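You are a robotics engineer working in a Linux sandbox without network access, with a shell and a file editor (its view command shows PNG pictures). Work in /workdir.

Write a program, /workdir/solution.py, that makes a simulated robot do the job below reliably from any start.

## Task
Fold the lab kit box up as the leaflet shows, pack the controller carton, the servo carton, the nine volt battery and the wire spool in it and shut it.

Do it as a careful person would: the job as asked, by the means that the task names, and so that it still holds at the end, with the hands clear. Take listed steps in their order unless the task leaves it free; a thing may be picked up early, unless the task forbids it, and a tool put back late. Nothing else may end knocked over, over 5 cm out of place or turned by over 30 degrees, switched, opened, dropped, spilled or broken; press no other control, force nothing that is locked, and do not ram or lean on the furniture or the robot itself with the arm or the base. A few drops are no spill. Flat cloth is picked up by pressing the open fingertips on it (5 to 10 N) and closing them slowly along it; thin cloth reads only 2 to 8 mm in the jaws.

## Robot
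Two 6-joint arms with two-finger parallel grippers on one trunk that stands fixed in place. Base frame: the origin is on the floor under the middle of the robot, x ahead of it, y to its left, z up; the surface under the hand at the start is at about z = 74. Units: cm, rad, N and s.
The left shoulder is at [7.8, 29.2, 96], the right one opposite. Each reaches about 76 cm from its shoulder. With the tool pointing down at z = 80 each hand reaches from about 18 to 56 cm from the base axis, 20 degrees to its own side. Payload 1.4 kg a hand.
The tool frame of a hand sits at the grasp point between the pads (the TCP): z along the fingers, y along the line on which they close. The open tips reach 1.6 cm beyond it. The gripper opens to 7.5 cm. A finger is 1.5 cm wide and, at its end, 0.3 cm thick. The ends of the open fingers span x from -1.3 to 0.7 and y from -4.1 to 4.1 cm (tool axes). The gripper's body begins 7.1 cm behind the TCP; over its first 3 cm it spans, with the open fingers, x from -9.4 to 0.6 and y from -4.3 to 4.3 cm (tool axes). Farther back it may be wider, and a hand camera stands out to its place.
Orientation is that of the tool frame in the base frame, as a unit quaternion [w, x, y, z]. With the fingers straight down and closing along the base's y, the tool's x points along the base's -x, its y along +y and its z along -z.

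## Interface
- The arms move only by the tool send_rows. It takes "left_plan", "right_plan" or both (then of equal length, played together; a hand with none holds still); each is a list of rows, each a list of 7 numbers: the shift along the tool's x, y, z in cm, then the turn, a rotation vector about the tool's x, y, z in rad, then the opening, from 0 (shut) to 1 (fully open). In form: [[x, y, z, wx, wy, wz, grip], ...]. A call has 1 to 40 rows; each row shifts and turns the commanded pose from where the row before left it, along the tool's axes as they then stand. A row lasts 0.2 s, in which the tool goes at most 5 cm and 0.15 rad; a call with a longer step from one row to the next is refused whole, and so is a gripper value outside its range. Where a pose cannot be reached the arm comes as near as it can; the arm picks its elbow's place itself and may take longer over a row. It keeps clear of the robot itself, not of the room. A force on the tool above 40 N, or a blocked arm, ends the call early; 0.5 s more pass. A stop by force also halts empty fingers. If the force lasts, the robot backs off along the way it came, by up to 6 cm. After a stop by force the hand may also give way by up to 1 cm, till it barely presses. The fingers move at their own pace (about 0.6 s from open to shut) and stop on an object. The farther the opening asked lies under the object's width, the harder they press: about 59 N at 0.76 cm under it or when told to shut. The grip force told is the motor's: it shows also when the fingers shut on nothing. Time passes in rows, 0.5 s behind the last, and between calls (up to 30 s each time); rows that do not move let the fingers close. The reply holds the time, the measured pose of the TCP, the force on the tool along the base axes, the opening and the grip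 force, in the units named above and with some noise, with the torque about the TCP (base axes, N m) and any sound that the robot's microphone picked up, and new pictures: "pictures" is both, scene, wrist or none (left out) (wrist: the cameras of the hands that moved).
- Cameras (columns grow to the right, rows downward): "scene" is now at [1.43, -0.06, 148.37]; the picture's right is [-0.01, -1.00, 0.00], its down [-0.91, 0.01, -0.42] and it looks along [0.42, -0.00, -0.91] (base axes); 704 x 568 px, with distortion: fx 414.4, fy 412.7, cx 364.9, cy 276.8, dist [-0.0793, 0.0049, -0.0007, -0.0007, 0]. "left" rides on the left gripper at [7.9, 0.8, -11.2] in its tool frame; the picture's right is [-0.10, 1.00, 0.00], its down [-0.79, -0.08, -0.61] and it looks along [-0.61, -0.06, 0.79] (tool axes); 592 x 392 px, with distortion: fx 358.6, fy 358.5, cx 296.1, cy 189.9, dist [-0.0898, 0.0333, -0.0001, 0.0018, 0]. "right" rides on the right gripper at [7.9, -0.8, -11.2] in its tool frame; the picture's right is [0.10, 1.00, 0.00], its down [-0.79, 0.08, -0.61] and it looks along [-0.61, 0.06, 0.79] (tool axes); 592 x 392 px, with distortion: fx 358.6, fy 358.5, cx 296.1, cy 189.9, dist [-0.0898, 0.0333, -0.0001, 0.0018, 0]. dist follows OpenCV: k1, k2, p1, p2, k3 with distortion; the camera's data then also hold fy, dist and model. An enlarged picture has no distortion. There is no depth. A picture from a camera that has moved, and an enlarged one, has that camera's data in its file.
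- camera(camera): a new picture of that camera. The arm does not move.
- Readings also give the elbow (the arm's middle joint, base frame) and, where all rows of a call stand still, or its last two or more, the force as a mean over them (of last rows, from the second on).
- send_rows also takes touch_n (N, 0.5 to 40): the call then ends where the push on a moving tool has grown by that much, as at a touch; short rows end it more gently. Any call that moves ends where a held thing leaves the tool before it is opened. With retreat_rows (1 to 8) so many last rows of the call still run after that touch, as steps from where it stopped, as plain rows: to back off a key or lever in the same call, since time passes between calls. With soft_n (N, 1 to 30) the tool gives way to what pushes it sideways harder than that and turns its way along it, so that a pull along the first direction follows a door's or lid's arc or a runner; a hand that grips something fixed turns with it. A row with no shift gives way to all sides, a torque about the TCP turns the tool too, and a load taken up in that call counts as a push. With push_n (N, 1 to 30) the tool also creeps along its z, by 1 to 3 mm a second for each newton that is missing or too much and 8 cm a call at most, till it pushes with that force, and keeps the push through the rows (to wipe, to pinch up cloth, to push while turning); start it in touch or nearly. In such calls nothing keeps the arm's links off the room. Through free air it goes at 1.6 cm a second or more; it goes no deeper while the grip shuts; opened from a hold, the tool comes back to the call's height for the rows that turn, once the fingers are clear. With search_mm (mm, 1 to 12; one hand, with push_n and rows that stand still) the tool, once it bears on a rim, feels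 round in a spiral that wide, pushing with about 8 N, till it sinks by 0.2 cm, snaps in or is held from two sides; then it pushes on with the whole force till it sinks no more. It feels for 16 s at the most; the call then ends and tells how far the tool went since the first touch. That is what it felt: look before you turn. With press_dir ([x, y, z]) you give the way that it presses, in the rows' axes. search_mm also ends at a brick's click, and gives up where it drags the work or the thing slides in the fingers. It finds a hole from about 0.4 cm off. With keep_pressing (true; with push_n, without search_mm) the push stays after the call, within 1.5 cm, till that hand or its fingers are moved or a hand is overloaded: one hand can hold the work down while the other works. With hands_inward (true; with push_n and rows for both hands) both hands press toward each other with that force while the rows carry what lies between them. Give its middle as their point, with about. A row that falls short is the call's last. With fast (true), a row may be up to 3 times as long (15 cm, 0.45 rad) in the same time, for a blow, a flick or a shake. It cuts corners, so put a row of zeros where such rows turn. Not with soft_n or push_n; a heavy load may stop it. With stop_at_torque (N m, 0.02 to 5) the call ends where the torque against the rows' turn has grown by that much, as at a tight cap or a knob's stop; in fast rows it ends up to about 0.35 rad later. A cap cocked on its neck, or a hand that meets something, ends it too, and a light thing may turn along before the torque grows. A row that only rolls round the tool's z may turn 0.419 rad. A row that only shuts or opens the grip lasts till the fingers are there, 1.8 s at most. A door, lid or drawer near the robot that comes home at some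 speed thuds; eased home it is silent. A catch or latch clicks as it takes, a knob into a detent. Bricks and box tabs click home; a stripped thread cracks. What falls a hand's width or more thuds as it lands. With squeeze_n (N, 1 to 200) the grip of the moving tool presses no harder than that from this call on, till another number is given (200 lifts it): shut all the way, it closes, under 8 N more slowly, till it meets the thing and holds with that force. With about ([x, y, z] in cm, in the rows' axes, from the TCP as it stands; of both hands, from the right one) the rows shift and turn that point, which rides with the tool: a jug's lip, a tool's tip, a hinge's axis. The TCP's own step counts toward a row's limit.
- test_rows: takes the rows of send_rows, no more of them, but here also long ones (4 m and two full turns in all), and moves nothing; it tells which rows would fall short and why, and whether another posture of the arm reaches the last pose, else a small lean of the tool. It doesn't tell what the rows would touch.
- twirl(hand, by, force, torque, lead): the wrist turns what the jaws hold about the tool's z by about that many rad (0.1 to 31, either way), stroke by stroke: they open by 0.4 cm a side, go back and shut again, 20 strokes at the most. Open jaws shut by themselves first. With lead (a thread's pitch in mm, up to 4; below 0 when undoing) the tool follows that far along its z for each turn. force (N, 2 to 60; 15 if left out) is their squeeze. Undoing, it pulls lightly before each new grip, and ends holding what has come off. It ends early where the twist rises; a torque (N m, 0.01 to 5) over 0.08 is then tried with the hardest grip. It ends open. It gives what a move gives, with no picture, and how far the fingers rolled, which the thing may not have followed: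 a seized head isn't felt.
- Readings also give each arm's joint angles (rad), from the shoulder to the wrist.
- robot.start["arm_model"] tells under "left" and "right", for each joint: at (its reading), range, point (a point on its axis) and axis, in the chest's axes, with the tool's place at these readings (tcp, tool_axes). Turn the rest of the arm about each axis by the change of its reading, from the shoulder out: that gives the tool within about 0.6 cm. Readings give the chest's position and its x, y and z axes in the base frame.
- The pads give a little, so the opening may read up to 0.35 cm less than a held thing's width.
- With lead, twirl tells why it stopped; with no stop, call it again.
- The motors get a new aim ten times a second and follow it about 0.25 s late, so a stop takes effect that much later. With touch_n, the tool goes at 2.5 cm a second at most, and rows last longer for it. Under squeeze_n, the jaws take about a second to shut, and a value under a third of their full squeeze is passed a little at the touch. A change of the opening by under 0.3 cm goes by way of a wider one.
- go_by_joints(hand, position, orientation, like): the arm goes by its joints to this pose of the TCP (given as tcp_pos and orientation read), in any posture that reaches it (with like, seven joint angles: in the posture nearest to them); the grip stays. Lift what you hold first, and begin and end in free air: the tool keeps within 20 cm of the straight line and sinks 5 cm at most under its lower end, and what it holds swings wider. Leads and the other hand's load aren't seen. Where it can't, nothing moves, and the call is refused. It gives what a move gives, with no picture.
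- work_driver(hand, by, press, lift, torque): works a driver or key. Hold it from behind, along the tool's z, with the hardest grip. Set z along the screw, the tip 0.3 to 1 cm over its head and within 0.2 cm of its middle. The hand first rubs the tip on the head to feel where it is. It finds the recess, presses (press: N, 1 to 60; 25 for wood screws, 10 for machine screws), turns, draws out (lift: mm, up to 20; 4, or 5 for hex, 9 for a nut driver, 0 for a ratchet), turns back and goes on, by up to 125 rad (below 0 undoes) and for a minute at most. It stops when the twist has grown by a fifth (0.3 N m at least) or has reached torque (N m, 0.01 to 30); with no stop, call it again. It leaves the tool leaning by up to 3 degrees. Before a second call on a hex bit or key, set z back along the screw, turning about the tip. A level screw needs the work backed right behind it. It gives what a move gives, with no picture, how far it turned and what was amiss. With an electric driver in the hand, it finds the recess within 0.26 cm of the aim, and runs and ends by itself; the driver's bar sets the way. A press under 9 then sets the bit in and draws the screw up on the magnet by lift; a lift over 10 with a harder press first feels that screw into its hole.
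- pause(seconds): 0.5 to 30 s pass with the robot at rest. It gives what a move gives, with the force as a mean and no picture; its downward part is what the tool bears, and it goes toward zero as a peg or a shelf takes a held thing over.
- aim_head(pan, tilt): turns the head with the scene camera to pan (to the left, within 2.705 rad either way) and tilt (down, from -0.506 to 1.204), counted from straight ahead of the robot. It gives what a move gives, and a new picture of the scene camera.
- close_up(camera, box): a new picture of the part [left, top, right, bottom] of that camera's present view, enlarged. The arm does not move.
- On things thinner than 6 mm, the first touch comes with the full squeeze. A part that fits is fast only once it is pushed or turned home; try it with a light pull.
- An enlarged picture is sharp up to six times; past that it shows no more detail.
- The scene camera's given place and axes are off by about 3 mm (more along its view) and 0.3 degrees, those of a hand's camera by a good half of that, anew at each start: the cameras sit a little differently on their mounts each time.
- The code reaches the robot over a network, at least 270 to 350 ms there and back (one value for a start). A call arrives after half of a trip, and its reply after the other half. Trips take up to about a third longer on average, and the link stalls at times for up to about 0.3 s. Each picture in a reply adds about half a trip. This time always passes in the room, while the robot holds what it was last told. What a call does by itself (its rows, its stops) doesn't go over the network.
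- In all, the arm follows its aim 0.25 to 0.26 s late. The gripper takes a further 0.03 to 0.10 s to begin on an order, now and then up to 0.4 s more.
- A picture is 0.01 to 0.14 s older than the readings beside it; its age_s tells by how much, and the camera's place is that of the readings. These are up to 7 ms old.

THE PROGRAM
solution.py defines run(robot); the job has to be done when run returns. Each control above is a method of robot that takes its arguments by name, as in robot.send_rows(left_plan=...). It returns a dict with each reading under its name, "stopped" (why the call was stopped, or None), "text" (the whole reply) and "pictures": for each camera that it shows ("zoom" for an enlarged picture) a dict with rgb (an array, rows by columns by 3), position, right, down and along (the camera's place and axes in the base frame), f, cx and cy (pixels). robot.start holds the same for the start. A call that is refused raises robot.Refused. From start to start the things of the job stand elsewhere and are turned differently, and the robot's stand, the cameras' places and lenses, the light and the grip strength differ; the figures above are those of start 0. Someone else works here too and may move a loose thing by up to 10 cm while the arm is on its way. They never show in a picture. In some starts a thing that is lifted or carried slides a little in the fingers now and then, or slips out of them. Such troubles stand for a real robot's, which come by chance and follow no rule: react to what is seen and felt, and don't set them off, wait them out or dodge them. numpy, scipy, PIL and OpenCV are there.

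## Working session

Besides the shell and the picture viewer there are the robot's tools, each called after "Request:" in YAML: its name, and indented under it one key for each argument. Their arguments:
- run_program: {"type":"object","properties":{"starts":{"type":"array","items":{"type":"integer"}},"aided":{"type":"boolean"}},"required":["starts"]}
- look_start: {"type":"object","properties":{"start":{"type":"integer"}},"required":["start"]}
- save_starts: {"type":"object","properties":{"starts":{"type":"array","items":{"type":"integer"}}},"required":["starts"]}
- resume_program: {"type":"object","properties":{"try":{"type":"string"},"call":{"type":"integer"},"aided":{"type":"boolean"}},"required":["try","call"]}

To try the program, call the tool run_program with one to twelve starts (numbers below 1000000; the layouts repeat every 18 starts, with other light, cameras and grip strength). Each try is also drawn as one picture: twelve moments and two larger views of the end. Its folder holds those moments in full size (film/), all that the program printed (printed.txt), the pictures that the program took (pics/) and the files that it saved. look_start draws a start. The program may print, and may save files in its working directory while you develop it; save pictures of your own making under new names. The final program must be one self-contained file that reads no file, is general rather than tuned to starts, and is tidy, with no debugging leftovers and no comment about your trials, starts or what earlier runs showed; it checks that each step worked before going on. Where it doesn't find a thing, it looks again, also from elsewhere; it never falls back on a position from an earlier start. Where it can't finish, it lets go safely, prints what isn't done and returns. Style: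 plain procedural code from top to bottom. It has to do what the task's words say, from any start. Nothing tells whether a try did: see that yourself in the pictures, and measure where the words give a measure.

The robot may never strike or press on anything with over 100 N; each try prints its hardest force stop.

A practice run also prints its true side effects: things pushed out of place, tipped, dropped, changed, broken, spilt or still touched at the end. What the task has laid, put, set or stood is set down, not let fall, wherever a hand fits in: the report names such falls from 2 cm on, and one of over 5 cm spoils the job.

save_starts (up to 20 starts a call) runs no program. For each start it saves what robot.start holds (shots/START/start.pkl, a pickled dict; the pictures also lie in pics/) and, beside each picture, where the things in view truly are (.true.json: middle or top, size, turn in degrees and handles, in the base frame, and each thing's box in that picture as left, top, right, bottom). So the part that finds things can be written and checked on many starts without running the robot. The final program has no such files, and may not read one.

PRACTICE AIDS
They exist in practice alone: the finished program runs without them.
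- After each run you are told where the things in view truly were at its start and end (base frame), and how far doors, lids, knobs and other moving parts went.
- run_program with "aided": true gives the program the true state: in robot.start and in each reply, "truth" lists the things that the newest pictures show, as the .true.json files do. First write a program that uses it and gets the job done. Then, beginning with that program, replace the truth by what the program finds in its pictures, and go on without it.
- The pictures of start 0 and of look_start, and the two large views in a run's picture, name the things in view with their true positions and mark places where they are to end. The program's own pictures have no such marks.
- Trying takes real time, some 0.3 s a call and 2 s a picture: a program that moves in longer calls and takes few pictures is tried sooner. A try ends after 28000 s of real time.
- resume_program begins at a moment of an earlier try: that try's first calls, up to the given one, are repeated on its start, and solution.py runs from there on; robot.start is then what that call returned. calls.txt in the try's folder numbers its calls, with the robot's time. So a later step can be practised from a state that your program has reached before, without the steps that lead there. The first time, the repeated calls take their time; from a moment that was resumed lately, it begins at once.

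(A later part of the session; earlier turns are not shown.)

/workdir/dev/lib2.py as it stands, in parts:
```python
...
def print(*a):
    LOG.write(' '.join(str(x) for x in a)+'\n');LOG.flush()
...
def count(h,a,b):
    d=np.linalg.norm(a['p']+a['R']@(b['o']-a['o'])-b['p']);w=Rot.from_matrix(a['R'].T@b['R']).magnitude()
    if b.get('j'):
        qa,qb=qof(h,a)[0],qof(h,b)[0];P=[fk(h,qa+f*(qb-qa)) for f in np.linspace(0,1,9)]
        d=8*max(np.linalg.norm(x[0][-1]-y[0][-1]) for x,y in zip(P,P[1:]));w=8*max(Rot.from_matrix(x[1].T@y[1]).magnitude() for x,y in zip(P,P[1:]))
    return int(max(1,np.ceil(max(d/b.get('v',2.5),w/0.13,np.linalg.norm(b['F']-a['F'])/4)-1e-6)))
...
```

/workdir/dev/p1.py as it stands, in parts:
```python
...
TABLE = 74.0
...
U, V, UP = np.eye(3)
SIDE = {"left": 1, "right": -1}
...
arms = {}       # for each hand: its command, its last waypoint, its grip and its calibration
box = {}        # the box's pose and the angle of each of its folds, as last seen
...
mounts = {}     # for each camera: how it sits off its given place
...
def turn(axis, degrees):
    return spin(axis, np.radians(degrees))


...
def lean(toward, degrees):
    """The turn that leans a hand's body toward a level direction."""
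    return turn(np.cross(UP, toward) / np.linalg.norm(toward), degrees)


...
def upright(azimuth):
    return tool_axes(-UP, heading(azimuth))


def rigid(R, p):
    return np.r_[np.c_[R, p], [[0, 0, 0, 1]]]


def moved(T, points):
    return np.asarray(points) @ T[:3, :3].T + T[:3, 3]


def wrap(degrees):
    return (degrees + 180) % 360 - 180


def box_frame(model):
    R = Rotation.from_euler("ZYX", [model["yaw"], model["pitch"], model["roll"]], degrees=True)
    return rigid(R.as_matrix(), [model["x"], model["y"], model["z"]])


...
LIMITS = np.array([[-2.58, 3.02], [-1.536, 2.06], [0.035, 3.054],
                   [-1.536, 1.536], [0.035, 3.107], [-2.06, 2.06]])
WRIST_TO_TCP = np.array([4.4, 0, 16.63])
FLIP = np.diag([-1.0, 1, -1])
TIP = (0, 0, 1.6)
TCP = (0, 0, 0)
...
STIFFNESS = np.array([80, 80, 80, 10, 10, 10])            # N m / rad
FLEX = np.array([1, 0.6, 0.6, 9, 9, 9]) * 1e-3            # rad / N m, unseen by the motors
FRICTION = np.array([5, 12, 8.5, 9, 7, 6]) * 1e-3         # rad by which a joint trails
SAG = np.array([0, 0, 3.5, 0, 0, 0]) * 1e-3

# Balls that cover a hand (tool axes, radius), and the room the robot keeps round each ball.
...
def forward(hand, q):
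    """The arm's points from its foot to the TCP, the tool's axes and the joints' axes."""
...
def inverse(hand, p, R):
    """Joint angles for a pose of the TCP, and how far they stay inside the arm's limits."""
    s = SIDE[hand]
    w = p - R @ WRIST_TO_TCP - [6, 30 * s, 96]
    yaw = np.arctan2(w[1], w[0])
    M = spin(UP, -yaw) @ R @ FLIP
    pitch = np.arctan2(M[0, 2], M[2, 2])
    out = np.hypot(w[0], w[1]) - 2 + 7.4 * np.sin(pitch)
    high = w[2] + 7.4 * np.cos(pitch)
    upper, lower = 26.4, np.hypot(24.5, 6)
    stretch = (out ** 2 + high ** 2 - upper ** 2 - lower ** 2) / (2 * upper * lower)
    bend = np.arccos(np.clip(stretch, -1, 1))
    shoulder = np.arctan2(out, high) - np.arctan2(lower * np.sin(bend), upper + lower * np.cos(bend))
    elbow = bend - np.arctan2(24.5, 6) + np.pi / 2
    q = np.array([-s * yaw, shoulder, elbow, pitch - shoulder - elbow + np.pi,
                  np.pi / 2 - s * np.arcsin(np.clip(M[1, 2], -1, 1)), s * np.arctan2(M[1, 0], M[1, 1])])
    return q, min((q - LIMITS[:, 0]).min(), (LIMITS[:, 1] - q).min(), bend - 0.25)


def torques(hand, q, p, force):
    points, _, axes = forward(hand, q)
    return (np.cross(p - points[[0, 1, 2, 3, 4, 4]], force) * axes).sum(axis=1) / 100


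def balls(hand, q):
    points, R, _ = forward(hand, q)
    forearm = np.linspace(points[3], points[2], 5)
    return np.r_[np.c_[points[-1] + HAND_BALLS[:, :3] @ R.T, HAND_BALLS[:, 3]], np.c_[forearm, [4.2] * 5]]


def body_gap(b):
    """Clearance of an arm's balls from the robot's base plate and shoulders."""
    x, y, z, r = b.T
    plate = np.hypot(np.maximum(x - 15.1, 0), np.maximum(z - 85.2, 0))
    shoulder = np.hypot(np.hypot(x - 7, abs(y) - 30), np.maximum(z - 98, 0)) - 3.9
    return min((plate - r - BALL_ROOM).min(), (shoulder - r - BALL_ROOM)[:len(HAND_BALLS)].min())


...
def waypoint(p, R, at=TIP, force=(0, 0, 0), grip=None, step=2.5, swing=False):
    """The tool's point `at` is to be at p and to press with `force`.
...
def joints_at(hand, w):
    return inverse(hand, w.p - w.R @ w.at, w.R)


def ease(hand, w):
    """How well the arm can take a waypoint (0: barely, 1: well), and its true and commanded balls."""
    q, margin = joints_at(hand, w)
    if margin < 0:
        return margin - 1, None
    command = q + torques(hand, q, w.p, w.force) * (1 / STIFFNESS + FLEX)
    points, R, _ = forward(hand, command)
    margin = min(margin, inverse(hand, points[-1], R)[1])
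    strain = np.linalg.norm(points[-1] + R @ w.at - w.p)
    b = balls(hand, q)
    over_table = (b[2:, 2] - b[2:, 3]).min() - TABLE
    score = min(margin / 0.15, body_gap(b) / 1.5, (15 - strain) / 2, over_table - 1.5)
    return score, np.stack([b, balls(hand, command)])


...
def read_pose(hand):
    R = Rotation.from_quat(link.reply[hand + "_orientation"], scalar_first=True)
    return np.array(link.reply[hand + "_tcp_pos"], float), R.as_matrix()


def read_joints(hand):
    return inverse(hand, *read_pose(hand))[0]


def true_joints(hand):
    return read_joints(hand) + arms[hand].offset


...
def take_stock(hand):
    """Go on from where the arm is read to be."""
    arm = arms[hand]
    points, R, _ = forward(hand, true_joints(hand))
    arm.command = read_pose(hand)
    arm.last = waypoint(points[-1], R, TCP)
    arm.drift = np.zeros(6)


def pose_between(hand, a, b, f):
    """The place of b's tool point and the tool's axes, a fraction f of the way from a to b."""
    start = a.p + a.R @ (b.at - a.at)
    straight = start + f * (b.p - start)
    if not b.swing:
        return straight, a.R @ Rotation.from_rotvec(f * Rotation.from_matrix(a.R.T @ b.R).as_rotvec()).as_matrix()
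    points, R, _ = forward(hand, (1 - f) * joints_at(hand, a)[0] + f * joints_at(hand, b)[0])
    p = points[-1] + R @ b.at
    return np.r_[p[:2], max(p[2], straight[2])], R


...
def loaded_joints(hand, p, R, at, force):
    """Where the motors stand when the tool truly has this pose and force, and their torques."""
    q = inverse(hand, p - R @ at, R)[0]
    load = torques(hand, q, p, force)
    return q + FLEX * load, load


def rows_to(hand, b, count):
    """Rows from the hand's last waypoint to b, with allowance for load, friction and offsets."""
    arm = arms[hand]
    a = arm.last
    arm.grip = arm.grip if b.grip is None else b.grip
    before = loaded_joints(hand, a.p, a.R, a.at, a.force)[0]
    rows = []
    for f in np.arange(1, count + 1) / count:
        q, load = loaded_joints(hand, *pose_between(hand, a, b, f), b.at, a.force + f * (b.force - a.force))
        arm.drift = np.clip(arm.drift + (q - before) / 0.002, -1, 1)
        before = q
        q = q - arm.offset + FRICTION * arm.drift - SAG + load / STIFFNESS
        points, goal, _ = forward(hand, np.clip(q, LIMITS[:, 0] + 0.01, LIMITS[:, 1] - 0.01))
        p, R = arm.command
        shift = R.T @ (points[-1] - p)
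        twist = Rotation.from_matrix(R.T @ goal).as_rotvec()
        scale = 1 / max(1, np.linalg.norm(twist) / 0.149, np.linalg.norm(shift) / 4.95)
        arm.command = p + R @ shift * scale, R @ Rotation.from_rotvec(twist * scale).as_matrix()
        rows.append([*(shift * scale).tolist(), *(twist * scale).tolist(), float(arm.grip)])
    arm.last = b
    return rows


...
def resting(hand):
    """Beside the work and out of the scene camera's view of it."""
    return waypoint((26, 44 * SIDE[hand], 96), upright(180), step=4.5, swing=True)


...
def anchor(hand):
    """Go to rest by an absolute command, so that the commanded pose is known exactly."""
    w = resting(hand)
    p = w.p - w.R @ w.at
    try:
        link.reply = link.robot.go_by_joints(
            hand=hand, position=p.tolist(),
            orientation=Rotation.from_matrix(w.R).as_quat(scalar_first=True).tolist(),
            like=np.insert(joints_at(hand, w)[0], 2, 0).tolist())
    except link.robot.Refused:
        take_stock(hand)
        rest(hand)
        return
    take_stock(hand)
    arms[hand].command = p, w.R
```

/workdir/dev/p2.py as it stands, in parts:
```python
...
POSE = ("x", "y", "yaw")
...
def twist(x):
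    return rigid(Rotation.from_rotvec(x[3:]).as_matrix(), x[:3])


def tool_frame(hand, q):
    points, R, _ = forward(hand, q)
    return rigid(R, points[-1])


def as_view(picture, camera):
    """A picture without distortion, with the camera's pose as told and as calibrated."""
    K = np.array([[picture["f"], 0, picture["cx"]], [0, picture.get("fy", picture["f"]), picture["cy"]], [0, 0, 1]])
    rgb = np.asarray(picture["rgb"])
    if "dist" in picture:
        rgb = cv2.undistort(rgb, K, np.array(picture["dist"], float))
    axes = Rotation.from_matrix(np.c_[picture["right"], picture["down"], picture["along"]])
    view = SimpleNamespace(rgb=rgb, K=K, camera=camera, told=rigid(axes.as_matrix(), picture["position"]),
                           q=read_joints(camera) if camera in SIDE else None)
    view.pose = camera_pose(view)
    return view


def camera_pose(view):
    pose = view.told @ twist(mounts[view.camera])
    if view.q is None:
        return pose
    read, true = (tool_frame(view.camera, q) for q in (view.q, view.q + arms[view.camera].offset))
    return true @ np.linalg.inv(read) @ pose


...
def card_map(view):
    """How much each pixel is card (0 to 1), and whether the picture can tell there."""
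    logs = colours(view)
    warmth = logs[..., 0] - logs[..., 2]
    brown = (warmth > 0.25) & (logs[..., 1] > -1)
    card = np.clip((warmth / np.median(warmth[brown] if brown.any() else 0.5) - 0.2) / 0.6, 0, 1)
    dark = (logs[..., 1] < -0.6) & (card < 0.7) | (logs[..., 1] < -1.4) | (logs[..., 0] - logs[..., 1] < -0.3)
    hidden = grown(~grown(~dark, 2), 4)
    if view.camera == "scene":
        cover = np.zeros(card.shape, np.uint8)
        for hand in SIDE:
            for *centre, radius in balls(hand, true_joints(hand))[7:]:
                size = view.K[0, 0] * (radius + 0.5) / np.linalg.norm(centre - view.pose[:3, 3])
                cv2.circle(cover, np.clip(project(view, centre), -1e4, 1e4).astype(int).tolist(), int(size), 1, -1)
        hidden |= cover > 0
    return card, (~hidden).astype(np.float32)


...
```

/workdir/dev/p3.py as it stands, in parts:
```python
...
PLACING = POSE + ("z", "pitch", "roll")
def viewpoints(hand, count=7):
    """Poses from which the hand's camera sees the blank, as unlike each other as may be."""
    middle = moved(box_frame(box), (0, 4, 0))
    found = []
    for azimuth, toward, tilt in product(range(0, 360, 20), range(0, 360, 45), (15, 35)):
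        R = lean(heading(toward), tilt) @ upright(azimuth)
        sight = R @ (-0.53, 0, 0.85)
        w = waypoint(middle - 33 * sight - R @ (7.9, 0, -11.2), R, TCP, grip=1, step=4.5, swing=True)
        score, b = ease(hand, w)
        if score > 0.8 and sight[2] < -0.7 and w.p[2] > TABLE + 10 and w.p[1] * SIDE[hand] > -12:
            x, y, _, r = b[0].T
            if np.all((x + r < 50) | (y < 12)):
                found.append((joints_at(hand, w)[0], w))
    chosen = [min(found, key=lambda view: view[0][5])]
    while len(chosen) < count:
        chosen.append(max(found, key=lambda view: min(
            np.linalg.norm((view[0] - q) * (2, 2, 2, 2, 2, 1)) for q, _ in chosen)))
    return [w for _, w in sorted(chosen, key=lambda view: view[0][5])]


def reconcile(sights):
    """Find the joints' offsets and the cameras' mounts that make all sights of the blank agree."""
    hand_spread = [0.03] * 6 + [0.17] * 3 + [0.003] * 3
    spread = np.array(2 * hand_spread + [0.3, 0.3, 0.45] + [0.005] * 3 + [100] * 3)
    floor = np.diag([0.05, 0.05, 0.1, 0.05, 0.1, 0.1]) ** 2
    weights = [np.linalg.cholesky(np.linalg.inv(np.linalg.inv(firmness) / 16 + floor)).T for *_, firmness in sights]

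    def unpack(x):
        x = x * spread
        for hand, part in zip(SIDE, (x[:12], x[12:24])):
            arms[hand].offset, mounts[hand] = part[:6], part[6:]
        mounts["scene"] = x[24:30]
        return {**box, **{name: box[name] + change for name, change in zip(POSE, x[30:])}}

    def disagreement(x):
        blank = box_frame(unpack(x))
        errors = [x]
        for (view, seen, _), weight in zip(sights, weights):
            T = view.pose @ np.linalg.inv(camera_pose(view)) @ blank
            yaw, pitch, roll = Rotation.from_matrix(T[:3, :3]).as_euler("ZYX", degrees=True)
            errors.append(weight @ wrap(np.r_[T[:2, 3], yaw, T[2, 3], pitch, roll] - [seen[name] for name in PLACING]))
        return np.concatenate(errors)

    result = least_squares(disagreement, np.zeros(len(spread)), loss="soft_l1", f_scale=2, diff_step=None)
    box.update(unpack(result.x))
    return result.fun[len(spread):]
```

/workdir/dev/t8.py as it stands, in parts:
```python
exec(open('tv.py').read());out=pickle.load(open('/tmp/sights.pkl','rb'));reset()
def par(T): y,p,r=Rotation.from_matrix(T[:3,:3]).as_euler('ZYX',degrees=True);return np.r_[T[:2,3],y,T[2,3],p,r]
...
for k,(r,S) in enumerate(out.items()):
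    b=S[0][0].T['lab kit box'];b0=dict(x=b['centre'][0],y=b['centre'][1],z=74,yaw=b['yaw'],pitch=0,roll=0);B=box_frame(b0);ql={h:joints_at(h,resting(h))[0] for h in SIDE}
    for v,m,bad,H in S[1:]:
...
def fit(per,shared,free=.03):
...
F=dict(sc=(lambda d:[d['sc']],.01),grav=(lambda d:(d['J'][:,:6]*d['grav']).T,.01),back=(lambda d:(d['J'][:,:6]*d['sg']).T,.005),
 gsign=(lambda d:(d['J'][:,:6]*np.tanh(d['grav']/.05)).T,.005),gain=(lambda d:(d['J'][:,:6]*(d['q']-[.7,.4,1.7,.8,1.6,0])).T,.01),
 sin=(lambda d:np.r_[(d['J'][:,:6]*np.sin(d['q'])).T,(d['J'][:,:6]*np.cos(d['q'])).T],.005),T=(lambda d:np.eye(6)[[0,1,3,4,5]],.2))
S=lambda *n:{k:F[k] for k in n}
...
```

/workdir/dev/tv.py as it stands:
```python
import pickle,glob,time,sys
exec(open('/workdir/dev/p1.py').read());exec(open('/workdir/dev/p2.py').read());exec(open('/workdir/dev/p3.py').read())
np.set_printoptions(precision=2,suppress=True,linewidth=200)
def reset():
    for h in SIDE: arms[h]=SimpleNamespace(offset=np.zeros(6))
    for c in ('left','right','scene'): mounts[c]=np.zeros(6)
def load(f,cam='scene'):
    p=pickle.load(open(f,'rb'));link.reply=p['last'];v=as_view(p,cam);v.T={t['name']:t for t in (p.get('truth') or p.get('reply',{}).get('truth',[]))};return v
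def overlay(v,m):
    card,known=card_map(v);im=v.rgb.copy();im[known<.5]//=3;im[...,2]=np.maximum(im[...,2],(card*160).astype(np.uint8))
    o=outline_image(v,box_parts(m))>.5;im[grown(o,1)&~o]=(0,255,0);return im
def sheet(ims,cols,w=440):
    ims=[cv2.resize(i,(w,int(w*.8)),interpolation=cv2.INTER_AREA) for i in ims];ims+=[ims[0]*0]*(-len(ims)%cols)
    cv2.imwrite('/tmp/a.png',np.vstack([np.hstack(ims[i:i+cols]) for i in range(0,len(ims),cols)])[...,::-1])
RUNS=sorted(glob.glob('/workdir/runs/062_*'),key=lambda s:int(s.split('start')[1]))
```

```bash
cd /workdir/dev; cat > t11.py <<'E'
__name__='x';exec(open('t10.py').read())
for d in D:
    b=Bs[d['k']];c=np.r_[b['centre'][:2],74];Rb=turn(UP,b['yaw']);G=np.zeros((6,2));foot=np.array([6,30*SIDE[d['h']],96])
    for j,e in enumerate(np.eye(3)[:2]):
        G[[0,1,3],j]=-np.cross(e,c-foot);w=-Rb.T@e*57.3;G[[2,4,5],j]=w[[2,1,0]]
    d['G']=G
F.update(T3=(lambda d:-np.eye(6)[[0,1,3]],1.2),tilt=(lambda d:d['G'].T,.015),mt=(lambda d:np.r_[(d['G']*[SIDE[d['h']],1]).T,-np.eye(6)[[0,1,3]]*np.array([1,SIDE[d['h']],1])[:,None]],.3))
for per,sh in ((('T3','tilt'),('sc','grav','back')),(('T3','tilt'),('sc','grav','back','mt')),(('T3',),('sc','grav','back','mt')),(('T3','tilt'),('sc','grav','back','mt','gsign')),(('T3','tilt'),('sc','mt')),(('T3','tilt'),('sc','grav','back','mt'))): c,x=fit(S(*per),S(*sh))
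X=[];Y=[]
for k,r in enumerate(out):
    for h in SIDE:
        o=np.array([x[c[k,h,j]] for j in range(6)]);T=np.array([x[c[k,h,'T3',j]] for j in range(3)]);t=np.array([x[c[k,h,'tilt',j]] for j in range(2)])
        st=pickle.load(open('/workdir/shots/%s/start.pkl'%r.split('start')[1],'rb'));q=np.delete(st[h+'_joint angles'],2);P=forward(h,q)[0];e=forward(h,q+o)[0][-1]-P[-1]+np.cross(np.r_[t,0],P[-1]-P[0])+T
        print(k,h[0],np.degrees(o).round(1),T,np.degrees(t),'tcp err at start',e)
E
python3 t11.py
```

```text
['T3', 'tilt'] ['sc', 'grav', 'back'] rms [0.04 0.04 0.06 0.04 0.14 0.09] evid 3654
     sc [4.84]
     grav [ 0.    1.21  1.96 10.89 20.2  28.73]
     back [-2.53 -0.55  0.23 -0.32 -0.48 -0.37]
['T3', 'tilt'] ['sc', 'grav', 'back', 'mt'] rms [0.03 0.04 0.06 0.04 0.14 0.09] evid 3621
     sc [5.32]
     grav [ 0.    1.33  2.15 12.03 23.84 27.16]
     back [-2.57 -0.55  0.23 -0.31 -0.55 -0.4 ]
     mt [  -3.8   -22.97  -94.13  -15.61 -256.23]
['T3'] ['sc', 'grav', 'back', 'mt'] rms [0.04 0.04 0.07 0.05 0.18 0.12] evid 3789
     sc [5.4]
     grav [ 0.    1.32  2.22 11.66 22.73 23.86]
     back [-2.58 -0.56  0.24 -0.3  -0.66 -0.43]
     mt [  -3.64  -23.07  -93.15  -15.99 -253.6 ]
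['T3', 'tilt'] ['sc', 'grav', 'back', 'mt', 'gsign'] rms [0.03 0.03 0.06 0.04 0.14 0.09] evid 3454
     sc [5.4]
     grav [0.   1.25 0.32 9.26 9.75 1.14]
     back [-2.55 -0.43  0.37  0.02 -0.62 -0.35]
     mt [  -2.12  -21.54 -106.25   -4.6  -271.68]
     gsign [ 0.    0.72 -1.98  1.55  1.72  1.81]
['T3', 'tilt'] ['sc', 'mt'] rms [0.06 0.07 0.16 0.05 0.16 0.11] evid 5568
     sc [-0.7]
     mt [  6.09 -10.31 -79.75 -29.   114.36]
['T3', 'tilt'] ['sc', 'grav', 'back', 'mt'] rms [0.03 0.04 0.06 0.04 0.14 0.09] evid 3621
     sc [5.32]
     grav [ 0.    1.33  2.15 12.03 23.84 27.16]
     back [-2.57 -0.55  0.23 -0.31 -0.55 -0.4 ]
     mt [  -3.8   -22.97  -94.13  -15.61 -256.23]
0 l [-0.4  0.6 -0.6  1.4 -1.5  2.1] [ 0.74  0.28 -0.41] [-0.09 -0.49] tcp err at start [ 0.29  0.   -0.08]
0 r [-0.7  0.9 -0.6 -2.8 -0.8 -1.1] [-1.53  0.08 -0.23] [ 0.41 -0.79] tcp err at start [-0.38  0.88 -0.09]
1 l [ 0.6 -0.  -1.  -2.5 -0.8  2.4] [-1.07  0.75  0.06] [-0.01  0.39] tcp err at start [-0.09 -0.61  0.2 ]
1 r [-0.1 -0.4 -0.5  2.5  1.   0.7] [ 0.75  0.3  -0.37] [-0.29  0.36] tcp err at start [ 0.34 -0.46 -0.13]
2 l [ 0.6  0.4 -1.2 -3.   1.5 -1.7] [-1.3   0.09  0.28] [-0.06  0.06] tcp err at start [ 0.14 -0.74  0.32]
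2 r [-0.7  0.3 -1.5 -1.  -1.3  2. ] [-1.05 -0.06 -0.31] [-0.12 -0.  ] tcp err at start [-0.02  0.47  0.03]
3 l [ 0.9  0.5 -0.6  3.8 -0.4 -0.4] [ 1.95  0.65 -0.5 ] [ 0.12 -0.39] tcp err at start [ 0.48  0.83 -0.08]
3 r [-0.1 -0.2 -0.   1.5  0.9 -1.7] [ 0.61  0.59 -0.17] [0.2 0.1] tcp err at start [ 0.19 -0.08  0.02]
4 l [ 0.   0.5 -1.   2.8  1.2 -3.4] [ 0.66 -0.54 -0.7 ] [-0.34 -0.43] tcp err at start [ 0.39  0.5  -0.19]
4 r [ 0.2  0.3 -0.3  0.8 -0.4  2.8] [ 0.71 -0.43  0.01] [-0.3  0. ] tcp err at start [ 0.45 -0.04  0.04]
5 l [ 0.7  0.  -0.3  2.5  1.1 -2.4] [ 1.2  -0.21 -0.4 ] [ 0.2  -0.23] tcp err at start [ 0.34  0.25 -0.04]
5 r [ 0.4 -1.2 -0.2  4.4  1.4 -0.3] [ 1.84  0.12 -0.33] [-0.49  0.85] tcp err at start [ 0.65 -1.27  0.04]
6 l [-0.7 -0.3 -0.6 -0.7 -2.4 -1.1] [-0.18  0.15 -0.01] [0.31 0.35] tcp err at start [ 0.14 -0.33  0.18]
6 r [ 0.7  0.2 -0.6 -0.9  1.5  0.5] [-0.25  0.07 -0.34] [ 0.   -0.47] tcp err at start [ 0.26  0.28 -0.11]
7 l [-1.3  0.5 -0.6  2.4 -3.7 -3.1] [ 0.99 -0.05 -0.29] [ 0.15 -0.08] tcp err at start [0.25 0.26 0.02]
7 r [ 0.4 -0.  -0.8 -2.6 -0.4  3.6] [-1.07 -0.5   0.1 ] [-0.39  0.18] tcp err at start [0.01 0.73 0.12]
8 l [ 0.1 -0.1 -0.5  0.  -0.9 -4.4] [ 0.19 -0.05 -0.17] [-0.1   0.23] tcp err at start [ 0.35 -0.04 -0.04]
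8 r [ 0.3  0.5 -0.7 -1.5  2.9  0.3] [-0.96  0.52 -0.06] [ 0.12 -0.44] tcp err at start [-0.25 -0.43  0.16]
9 l [ 0.   0.5 -0.3 -2.8  1.2  1. ] [-1.03 -0.2   0.29] [-0.1  -0.27] tcp err at start [ 0.31 -0.42  0.11]
9 r [ 0.3  0.6 -1.  -2.5  1.5 -1.4] [-1.17  0.13 -0.08] [ 0.5  -0.11] tcp err at start [0.16 0.66 0.03]
10 l [-0.3 -0.7 -0.3  2.6 -1.1 -3.1] [ 1.19 -0.13 -0.27] [-0.05  0.55] tcp err at start [0.25 0.19 0.12]
10 r [-0.6 -0.5 -0.6  0.5 -1.5  2.7] [ 0.16 -0.28 -0.16] [0.08 0.64] tcp err at start [0.16 0.05 0.25]
11 l [-0.3  0.4 -1.9 -4.7  0.6 -0.8] [-2.66  0.06 -0.  ] [-0.16  0.14] tcp err at start [-0.16 -1.17  0.22]
11 r [ 0.4  0.2 -0.5 -0.6  2.  -2.5] [-0.24  0.49 -0.04] [ 0.16 -0.15] tcp err at start [0.33 0.02 0.08]
```

```bash
cd /workdir/dev; cat > t12.py <<'E'
s=open('t11.py').read();exec(s[:s.index('for per,sh')])
c,x=fit(S('T3','tilt'),S('sc','grav','back','mt'))
def err(z):
    E=[]
    for k in range(12):
        for h in SIDE:
            o=np.array([x[c[k,h,j]] for j in range(6)]);T=np.array([x[c[k,h,'T3',j]] for j in range(3)]);t=np.array([x[c[k,h,'tilt',j]] for j in range(2)])
            q=inverse(h,np.array([z[0],z[1]*SIDE[h],z[2]]),lean(U,z[3])@upright(180))[0];P=forward(h,q)[0];E.append((forward(h,q+o)[0][-1]-P[-1]+np.cross(np.r_[t,0],P[-1]-P[0])+T)*[1,SIDE[h],1])
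    return np.array(E)
r=least_squares(lambda z:(err(z)-err(z).mean(0)).ravel(),[35,20,80,0]);print(r.x,err(r.x).mean(0),err(r.x).std(0))
for z in ([35,12,80,0],[35,20,80,0],[35,30,80,0],[38,5,76,0]): print(z,err(z).mean(0),err(z).std(0))
O=np.degrees([[x[c[k,h,j]] for j in range(6)] for k in range(12) for h in SIDE]);print(O.mean(0),O.std(0))
M=np.array([[x[c[k,h,j]] for j in range(6,12)] for k in range(12) for h in SIDE]);print(M.mean(0),M.std(0)*[1,1,1,57,57,57])
for d in D:
    P,R,A=forward(d['h'],d['q']);d['g1']=FLEX*torques(d['h'],d['q'],P[4]+R@[1,0,6],-UP)
F.update(g1=(lambda d:[d['J'][:,:6]@d['g1']],30),b0=(lambda d:[d['J'][:,0]*d['sg'][0]],.01),ty=(lambda d:[d['G'][:,1]],.1))
fit(S('T3','tilt'),S('sc','g1','b0','ty'));fit(S('T3','tilt'),S('sc','b0','ty'));fit(S('T3','tilt'),S('sc','g1','ty'));fit(S('T3','tilt'),S('g1','b0','ty'))
E
python3 t12.py
```

```text
['T3', 'tilt'] ['sc', 'grav', 'back', 'mt'] rms [0.03 0.04 0.06 0.04 0.14 0.09] evid 3621
     sc [5.32]
     grav [ 0.    1.33  2.15 12.03 23.84 27.16]
     back [-2.57 -0.55  0.23 -0.31 -0.55 -0.4 ]
     mt [  -3.8   -22.97  -94.13  -15.61 -256.23]
[42.21 25.94 85.64  0.37] [ 0.3  -0.01  0.01] [0.16 0.12 0.12]
[35, 12, 80, 0] [ 0.31 -0.17 -0.01] [0.14 0.5  0.11]
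[35, 20, 80, 0] [ 0.35 -0.1  -0.02] [0.13 0.3  0.11]
[35, 30, 80, 0] [ 0.38  0.03 -0.02] [0.19 0.14 0.13]
[38, 5, 76, 0] [ 0.26 -0.2  -0.02] [0.18 0.61 0.13]
[ 0.03  0.13 -0.67 -0.01  0.07 -0.39] [0.54 0.47 0.41 2.43 1.53 2.18]
[ 0.04 -0.04 -0.   -0.    0.    0.  ] [0.1  0.11 0.18 0.12 0.1  0.07]
['T3', 'tilt'] ['sc', 'g1', 'b0', 'ty'] rms [0.04 0.04 0.08 0.05 0.15 0.1 ] evid 3876
     sc [2.33]
     g1 [7121.18]
     b0 [-2.45]
     ty [-14.98]
['T3', 'tilt'] ['sc', 'b0', 'ty'] rms [0.05 0.04 0.1  0.05 0.15 0.11] evid 4204
     sc [5.33]
     b0 [-2.53]
     ty [-11.37]
['T3', 'tilt'] ['sc', 'g1', 'ty'] rms [0.06 0.06 0.15 0.05 0.15 0.11] evid 5148
     sc [-3.76]
     g1 [7929.33]
     ty [-14.47]
['T3', 'tilt'] ['g1', 'b0', 'ty'] rms [0.04 0.04 0.08 0.05 0.15 0.1 ] evid 3876
     g1 [7236.72]
     b0 [-2.43]
     ty [-14.81]
```

```bash
cd /workdir/dev; python3 - <<'E'
s=open('p1.py').read()
def rep(a,b,n=1):
    global s
    assert s.count(a)>=1,a
    s=s.replace(a,b)
rep('''SAG = np.array([0, 0, 3.5, 0, 0, 0]) * 1e-3
''','''PLAY = np.array([2.5, 0, 0, 0, 0, 0]) * 1e-3              # rad by which a link trails its motor
SAG = np.array([0, 0, 3.5, 0, 0, 0]) * 1e-3
''')
rep('''"""Joint angles for a pose of the TCP, and how far they stay inside the arm's limits."""''','''"""Joint angles for a pose of the TCP."""''')
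rep('''    q = np.array([-s * yaw, shoulder, elbow, pitch - shoulder - elbow + np.pi,
                  np.pi / 2 - s * np.arcsin(np.clip(M[1, 2], -1, 1)), s * np.arctan2(M[1, 0], M[1, 1])])
    return q, min((q - LIMITS[:, 0]).min(), (LIMITS[:, 1] - q).min(), bend - 0.25)
''','''    return np.array([-s * yaw, shoulder, elbow, pitch - shoulder - elbow + np.pi,
                     np.pi / 2 - s * np.arcsin(np.clip(M[1, 2], -1, 1)), s * np.arctan2(M[1, 0], M[1, 1])])


def leeway(q):
    """How far the joints stay from their limits, and the elbow from being straight."""
    return min((q - LIMITS[:, 0]).min(), (LIMITS[:, 1] - q).min(), q[2] - 0.45)


def tool_frame(hand, q):
    """The tool's pose as the motors tell it."""
    points, R, _ = forward(hand, q)
    return rigid(R, points[-1])


def true_frame(hand, q):
    """The tool's true pose when the motors read q."""
    return arms[hand].footing @ tool_frame(hand, q + arms[hand].offset)


def joints_for(hand, p, R):
    """What the motors read when the tool truly has this pose."""
    turned, shifted = arms[hand].footing[:3, :3], arms[hand].footing[:3, 3]
    return inverse(hand, (p - shifted) @ turned, turned.T @ R) - arms[hand].offset
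''')
rep('''    return inverse(hand, w.p - w.R @ w.at, w.R)
''','''    return joints_for(hand, w.p - w.R @ w.at, w.R)
''')
rep('''    q, margin = joints_at(hand, w)
    if margin < 0:
        return margin - 1, None
    command = q + torques(hand, q, w.p, w.force) * (1 / STIFFNESS + FLEX)
    points, R, _ = forward(hand, command)
    margin = min(margin, inverse(hand, points[-1], R)[1])
    strain = np.linalg.norm(points[-1] + R @ w.at - w.p)
    b = balls(hand, q)
    over_table = (b[2:, 2] - b[2:, 3]).min() - TABLE
    score = min(margin / 0.15, body_gap(b) / 1.5, (15 - strain) / 2, over_table - 1.5)
    return score, np.stack([b, balls(hand, command)])
''','''    q = joints_at(hand, w)
    if leeway(q) < 0:
        return leeway(q) - 1, None
    command = q + torques(hand, q, w.p, w.force) * (1 / STIFFNESS + FLEX)
    b, commanded = balls(hand, q), balls(hand, command)
    strain = np.linalg.norm(commanded[0] - b[0])
    over_table = (b[2:, 2] - b[2:, 3]).min() - TABLE
    score = min(leeway(q) / 0.12, leeway(command) / 0.12, body_gap(b) / 1.5, (14.5 - strain) / 2, over_table - 1.5)
    return score, np.stack([b, commanded])
''')
rep("and its true and commanded balls","and its balls as read and as commanded")
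rep('''    return inverse(hand, *read_pose(hand))[0]


def true_joints(hand):
    return read_joints(hand) + arms[hand].offset
''','''    return inverse(hand, *read_pose(hand))
''')
rep('''    points, R, _ = forward(hand, true_joints(hand))
    arm.command = read_pose(hand)
    arm.last = waypoint(points[-1], R, TCP)
''','''    T = true_frame(hand, read_joints(hand))
    arm.command = read_pose(hand)
    arm.last = waypoint(T[:3, 3], T[:3, :3], TCP)
''')
rep('''    points, R, _ = forward(hand, (1 - f) * joints_at(hand, a)[0] + f * joints_at(hand, b)[0])
    p = points[-1] + R @ b.at
    return np.r_[p[:2], max(p[2], straight[2])], R
''','''    T = true_frame(hand, (1 - f) * joints_at(hand, a) + f * joints_at(hand, b))
    p = moved(T, b.at)
    return np.r_[p[:2], max(p[2], straight[2])], T[:3, :3]
''')
rep("    q = inverse(hand, p - R @ at, R)[0]\n","    q = joints_for(hand, p - R @ at, R)\n")
rep("q = q - arm.offset + FRICTION * arm.drift - SAG","q = q + (FRICTION + PLAY) * arm.drift - SAG")
rep("with allowance for load, friction and offsets","with allowance for load and friction")
rep("like=np.insert(joints_at(hand, w)[0], 2, 0)","like=np.insert(inverse(hand, p, w.R), 2, 0)")
open('p1.py','w').write(s)
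s=open('p2.py').read()
rep('''def tool_frame(hand, q):
    points, R, _ = forward(hand, q)
    return rigid(R, points[-1])


''','')
rep('''    view = SimpleNamespace(rgb=rgb, K=K, camera=camera, told=rigid(axes.as_matrix(), picture["position"]),
                           q=read_joints(camera) if camera in SIDE else None)
''','''    view = SimpleNamespace(rgb=rgb, K=K, camera=camera, told=rigid(axes.as_matrix(), picture["position"]))
    if camera in SIDE:
        view.q = read_joints(camera) - PLAY * arms[camera].drift
        view.told = np.linalg.inv(tool_frame(camera, read_joints(camera))) @ view.told
''')
rep('''    if view.q is None:
        return pose
    read, true = (tool_frame(view.camera, q) for q in (view.q, view.q + arms[view.camera].offset))
    return true @ np.linalg.inv(read) @ pose
''','''    return true_frame(view.camera, view.q) @ pose if view.camera in SIDE else pose
''')
rep("balls(hand, true_joints(hand))","balls(hand, read_joints(hand))")
open('p2.py','w').write(s)
s=open('p3.py').read()
rep("joints_at(hand, w)[0]","joints_at(hand, w)")
i=s.index('def reconcile')
s=s[:i]+'''def set_calibration(hand, x):
    """Joint offsets, the camera's mount, and the arm's shift and tilt about the middle of its reach."""
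    middle = np.array([42, 26 * SIDE[hand], 86])
    q = inverse(hand, middle, upright(180))
    arms[hand].offset, mounts[hand] = x[:6], x[6:12]
    arms[hand].footing = (rigid(np.eye(3), middle) @ twist(np.r_[x[12:], 0])
                          @ rigid(np.eye(3), -tool_frame(hand, q + x[:6])[:3, 3]))


def reconcile(sights):
    """Calibrate arms and cameras so that all sights of the blank agree."""
    hand_spread = [0.01, 0.01, 0.015, 0.04, 0.035, 0.04] + [0.17] * 3 + [0.003] * 3 + [0.3] * 3 + [0.006, 0.015]
    spread = np.array(2 * hand_spread + [0.3, 0.3, 0.45] + [0.005] * 3 + [100] * 3)
    floor = np.diag([0.05, 0.05, 0.1, 0.05, 0.1, 0.1]) ** 2
    weights = [np.linalg.cholesky(np.linalg.inv(np.linalg.inv(firmness) / 16 + floor)).T for *_, firmness in sights]

    def apply(x):
        left, right, mounts["scene"], shift = np.split(x * spread, [17, 34, 40])
        set_calibration("left", left)
        set_calibration("right", right)
        return {**box, **{name: box[name] + change for name, change in zip(POSE, shift)}}

    def disagreement(x):
        blank = box_frame(apply(x))
        errors = []
        for (view, seen, _), weight in zip(sights, weights):
            T = view.pose @ np.linalg.inv(camera_pose(view)) @ blank
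            yaw, pitch, roll = Rotation.from_matrix(T[:3, :3]).as_euler("ZYX", degrees=True)
            errors.append(weight @ wrap(np.r_[T[:2, 3], yaw, T[2, 3], pitch, roll] - [seen[name] for name in PLACING]))
        return np.array(errors)

    x, trust = np.zeros(len(spread)), np.ones((len(sights), 1))
    for _ in range(5):
        errors = disagreement(x)
        J = np.stack([((disagreement(x + 1e-4 * e) - errors) * trust).ravel() / 1e-4 for e in np.eye(len(x))], axis=1)
        x -= np.linalg.solve(J.T @ J + np.eye(len(x)), J.T @ (errors * trust).ravel() + x)
        trust = 1 / np.hypot(1, np.linalg.norm(disagreement(x), axis=1, keepdims=True) / 5)
    box.update(apply(x))
    return trust.ravel()
'''
open('p3.py','w').write(s)
s=open('tv.py').read()
rep("arms[h]=SimpleNamespace(offset=np.zeros(6))","arms[h]=SimpleNamespace(offset=np.zeros(6),footing=np.eye(4),drift=np.zeros(6),grip=1)")
open('tv.py','w').write(s)
E
cat > t6.py <<'E'
exec(open('tv.py').read());out=pickle.load(open('/tmp/sights.pkl','rb'));cal={}
s=open('t11.py').read();G={'__name__':'x'};exec(s[:s.index('for per,sh')],G);c,x=G['fit'](G['S']('T3','tilt'),G['S']('sc','grav','back','mt'))
def full(k,h,q):
    P,R,A=forward(h,q);piv=P[[0,1,2,3,4,4]];g=lambda *key,n:np.array([x[c[(*key,j)]] for j in range(n)]);mt=g('mt',n=5);s=SIDE[h]
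    grav=sum(ms*np.cross(A,cc-piv)[:,2]*(np.arange(6)<=kk) for ms,cc,kk in((1.5,(P[1]+P[2])/2,1),(1,(P[2]+P[3])/2,2),(.4,P[3],3),(.4,P[4],4),(.7,P[4]+R@[1,0,6],5)))*-.098
    T=tool_frame(h,q+g(k,h,n=6)+grav*g('grav',n=6));t=g(k,h,'tilt',n=2)+mt[:2]*[s,1]
    return rigid(np.eye(3),P[0])@twist(np.r_[g(k,h,'T3',n=3)+mt[2:]*[1,s,1],t,0])@rigid(np.eye(3),-P[0])@T
ALL=[]
for k,(r,S) in enumerate(out.items()):
    reset();t=time.time();ql={h:joints_at(h,resting(h)) for h in SIDE}
    for v,*_ in S[1:]:
        h=v.camera;v.told=np.linalg.inv(tool_frame(h,v.q))@v.told;q=v.q;v.q=q-PLAY*np.sign(q-ql[h]);ql[h]=q
    box.update(S[0][1],z=74,pitch=0,roll=0);f=reconcile([(v,m,H) for v,m,bad,H in S]);b=S[0][0].T['lab kit box'];E={}
    for h in SIDE:
        E[h]=[]
        for p,a,l in product(((30,0,75),(45,5,75),(38,18*SIDE[h],75)),(-60,0,60),(-20,0,30)):
            R=lean(V*SIDE[h],l)@upright(90*SIDE[h]+a);q=joints_for(h,p-R@TIP,R)
            if leeway(q)>0: E[h].append(moved(full(k,h,q),TIP)-p)
    ALL+=E['left']+E['right']
    print(r[-7:],np.array([box['x']-b['centre'][0],box['y']-b['centre'][1],wrap(box['yaw']-b['yaw'])]),np.sort(f)[:3],*[np.mean(E[h],0) for h in SIDE],*[np.std(E[h],0) for h in SIDE],'%.1f s'%(time.time()-t))
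    cal[r]=({h:arms[h] for h in SIDE},dict(mounts),dict(box))
print(np.mean(ALL,0),np.std(ALL,0))
pickle.dump(cal,open('/tmp/cal.pkl','wb'))
E
sed -i 's/joints_at(h,resting(h))\[0\]/joints_at(h,resting(h))/' t8.py; python3 t6.py | grep -v "^     "
```

```text
['T3', 'tilt'] ['sc', 'grav', 'back', 'mt'] rms [0.03 0.04 0.06 0.04 0.14 0.09] evid 3621
_start0 [0.12 0.12 0.36] [0.78 0.81 0.84] [ 0.04 -0.21 -0.07] [ 0.04  0.07 -0.11] [0.09 0.07 0.06] [0.07 0.12 0.08] 3.3 s
_start2 [0.23 0.07 0.39] [0.03 0.77 0.88] [-0.04 -0.18 -0.01] [-0.04  0.13 -0.02] [0.12 0.08 0.06] [0.05 0.12 0.06] 2.9 s
_start3 [ 0.21 -0.02  0.27] [0.84 0.88 0.93] [ 0.2  -0.11  0.05] [ 0.1   0.16 -0.11] [0.11 0.07 0.08] [0.08 0.11 0.06] 2.9 s
_start4 [ 0.06 -0.03  0.56] [0.09 0.8  0.85] [ 0.24 -0.04 -0.12] [ 0.1   0.26 -0.04] [0.13 0.08 0.06] [0.06 0.12 0.06] 3.0 s
_start5 [ 0.1  -0.15 -0.37] [0.8  0.89 0.91] [-0.01 -0.18  0.02] [ 0.1   0.1  -0.09] [0.07 0.09 0.08] [0.12 0.09 0.09] 3.0 s
_start8 [0.09 0.11 0.13] [0.04 0.78 0.86] [ 0.09 -0.23 -0.09] [0.08 0.06 0.03] [0.11 0.07 0.04] [0.08 0.1  0.06] 3.6 s
_start9 [-0.12 -0.09 -0.35] [0.74 0.77 0.77] [ 0.22 -0.06  0.06] [ 0.3   0.22 -0.09] [0.07 0.08 0.05] [0.11 0.1  0.07] 2.8 s
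start10 [ 0.12 -0.26 -0.34] [0.79 0.81 0.89] [ 0.02  0.   -0.08] [ 0.07  0.35 -0.07] [0.07 0.09 0.06] [0.15 0.1  0.08] 2.8 s
start11 [0.05 0.06 0.33] [0.21 0.84 0.84] [ 0.05 -0.15  0.  ] [ 0.07  0.17 -0.01] [0.1  0.07 0.06] [0.07 0.11 0.07] 3.4 s
start12 [ 0.03 -0.07 -0.06] [0.81 0.83 0.88] [ 0.18 -0.13 -0.05] [ 0.17  0.16 -0.08] [0.08 0.07 0.06] [0.1  0.1  0.08] 3.4 s
start15 [ 0.1  -0.03 -0.05] [0.15 0.77 0.82] [ 0.06 -0.17 -0.03] [ 0.1   0.18 -0.04] [0.07 0.07 0.03] [0.08 0.1  0.05] 3.1 s
start16 [ 0.19 -0.14 -0.15] [0.87 0.91 0.91] [ 0.06 -0.02  0.01] [-0.01  0.19 -0.01] [0.1  0.08 0.07] [0.1  0.1  0.07] 4.0 s
[ 0.09  0.02 -0.04] [0.13 0.19 0.08]
```

```bash
cd /workdir/dev; cp p1.py /tmp/p1.bak; python3 - <<'E'
s=open('p1.py').read()
def rep(a,b,n=1):
    global s
    assert s.count(a)>=1,a
    s=s.replace(a,b)
rep('''def true_frame(hand, q):
    """The tool's true pose when the motors read q."""
    return arms[hand].footing @ tool_frame(hand, q + arms[hand].offset)
''','''def droop(hand, q):
    """How far the joints give under the hand's own weight."""
    points, R, axes = forward(hand, q)
    return FLEX * (np.cross(points[4] + R @ (1, 0, 6) - points[PIVOTS], -0.09 * UP) * axes).sum(axis=1)


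def true_frame(hand, q):
    """The tool's true pose when the motors read q."""
    return arms[hand].footing @ tool_frame(hand, q + arms[hand].offset + droop(hand, q))
''')
rep('''    return inverse(hand, (p - shifted) @ turned, turned.T @ R) - arms[hand].offset
''','''    q = inverse(hand, (p - shifted) @ turned, turned.T @ R) - arms[hand].offset
    return q - droop(hand, q)
''')
rep("points[[0, 1, 2, 3, 4, 4]]","points[PIVOTS]")
rep("WRIST_TO_TCP = ","PIVOTS = [0, 1, 2, 3, 4, 4]\nWRIST_TO_TCP = ")
open('p1.py','w').write(s)
E
python3 t6.py | grep -v "^     " | tail -13 | cut -c1-110;  sed -i 's/\[0.006, 0.015\]/[0.01, 0.03]/' p3.py; python3 t6.py | grep -v "^     " | tail -13 | cut -c1-110
```

```text
_start0 [0.06 0.12 0.37] [0.82 0.85 0.86] [ 0.08 -0.19 -0.16] [ 0.02  0.03 -0.17] [0.06 0.06 0.05] [0.07 0.09 
_start2 [0.17 0.07 0.37] [0.03 0.91 0.92] [-0.02 -0.15 -0.1 ] [-0.02  0.08 -0.12] [0.1  0.08 0.05] [0.06 0.08 
_start3 [ 0.11 -0.    0.28] [0.84 0.88 0.93] [ 0.2  -0.05 -0.01] [ 0.15  0.13 -0.19] [0.08 0.07 0.06] [0.06 0.
_start4 [-0.02 -0.04  0.55] [0.09 0.82 0.84] [ 0.26  0.03 -0.18] [ 0.13  0.23 -0.1 ] [0.09 0.1  0.04] [0.07 0.
_start5 [ 0.04 -0.13 -0.36] [0.9  0.9  0.91] [-0.03 -0.11 -0.04] [ 0.14  0.05 -0.15] [0.07 0.07 0.06] [0.08 0.
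_start8 [0.02 0.11 0.13] [0.04 0.89 0.89] [ 0.12 -0.17 -0.17] [ 0.11  0.02 -0.05] [0.07 0.07 0.04] [0.05 0.06 
_start9 [-0.17 -0.08 -0.33] [0.84 0.85 0.89] [ 0.22 -0.04 -0.06] [ 0.31  0.2  -0.16] [0.06 0.05 0.05] [0.08 0.
start10 [ 0.05 -0.26 -0.34] [0.81 0.9  0.91] [ 0.05  0.05 -0.17] [ 0.1   0.33 -0.15] [0.07 0.06 0.04] [0.1  0.
start11 [-0.02  0.04  0.28] [0.22 0.76 0.88] [ 0.09 -0.08 -0.14] [ 0.06  0.15 -0.09] [0.06 0.06 0.06] [0.06 0.
start12 [-0.04 -0.08 -0.07] [0.78 0.87 0.91] [ 0.19 -0.08 -0.15] [ 0.19  0.14 -0.15] [0.06 0.06 0.05] [0.06 0.
start15 [ 0.03 -0.02 -0.05] [0.15 0.89 0.91] [ 0.08 -0.12 -0.13] [ 0.14  0.15 -0.13] [0.05 0.06 0.03] [0.05 0.
start16 [ 0.13 -0.15 -0.15] [0.87 0.88 0.9 ] [ 0.07  0.03 -0.07] [ 0.01  0.17 -0.09] [0.08 0.06 0.05] [0.06 0.
[ 0.11  0.03 -0.12] [0.11 0.15 0.07]
_start0 [0.05 0.12 0.37] [0.82 0.86 0.87] [ 0.09 -0.18 -0.16] [ 0.02  0.03 -0.16] [0.06 0.06 0.05] [0.07 0.09 
_start2 [0.17 0.07 0.37] [0.03 0.91 0.92] [-0.02 -0.15 -0.1 ] [-0.01  0.08 -0.12] [0.09 0.08 0.05] [0.07 0.08 
_start3 [ 0.1  -0.    0.28] [0.84 0.87 0.93] [ 0.2  -0.06 -0.02] [ 0.16  0.13 -0.19] [0.08 0.07 0.05] [0.06 0.
_start4 [-0.03 -0.04  0.56] [0.09 0.82 0.84] [ 0.26  0.02 -0.18] [ 0.14  0.23 -0.1 ] [0.09 0.1  0.04] [0.07 0.
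_start5 [ 0.03 -0.13 -0.36] [0.9  0.91 0.91] [-0.03 -0.11 -0.03] [ 0.14  0.06 -0.15] [0.07 0.06 0.06] [0.08 0.
_start8 [0.01 0.11 0.13] [0.04 0.89 0.89] [ 0.12 -0.18 -0.16] [ 0.11  0.03 -0.06] [0.07 0.07 0.04] [0.05 0.06 
_start9 [-0.18 -0.08 -0.33] [0.84 0.85 0.89] [ 0.22 -0.04 -0.06] [ 0.31  0.2  -0.16] [0.06 0.05 0.05] [0.08 0.
start10 [ 0.05 -0.26 -0.34] [0.8  0.9  0.91] [ 0.05  0.04 -0.18] [ 0.11  0.33 -0.15] [0.07 0.06 0.04] [0.1  0.
start11 [-0.03  0.04  0.27] [0.22 0.76 0.88] [ 0.09 -0.08 -0.14] [ 0.06  0.16 -0.09] [0.06 0.06 0.06] [0.06 0.
start12 [-0.04 -0.08 -0.06] [0.78 0.87 0.91] [ 0.19 -0.08 -0.15] [ 0.19  0.13 -0.14] [0.06 0.06 0.05] [0.06 0.
start15 [ 0.02 -0.02 -0.06] [0.15 0.89 0.91] [ 0.08 -0.12 -0.13] [ 0.14  0.15 -0.13] [0.05 0.06 0.03] [0.05 0.
start16 [ 0.13 -0.15 -0.15] [0.87 0.88 0.9 ] [ 0.07  0.03 -0.07] [ 0.01  0.16 -0.09] [0.08 0.06 0.05] [0.06 0.
[ 0.11  0.03 -0.12] [0.11 0.15 0.07]
```

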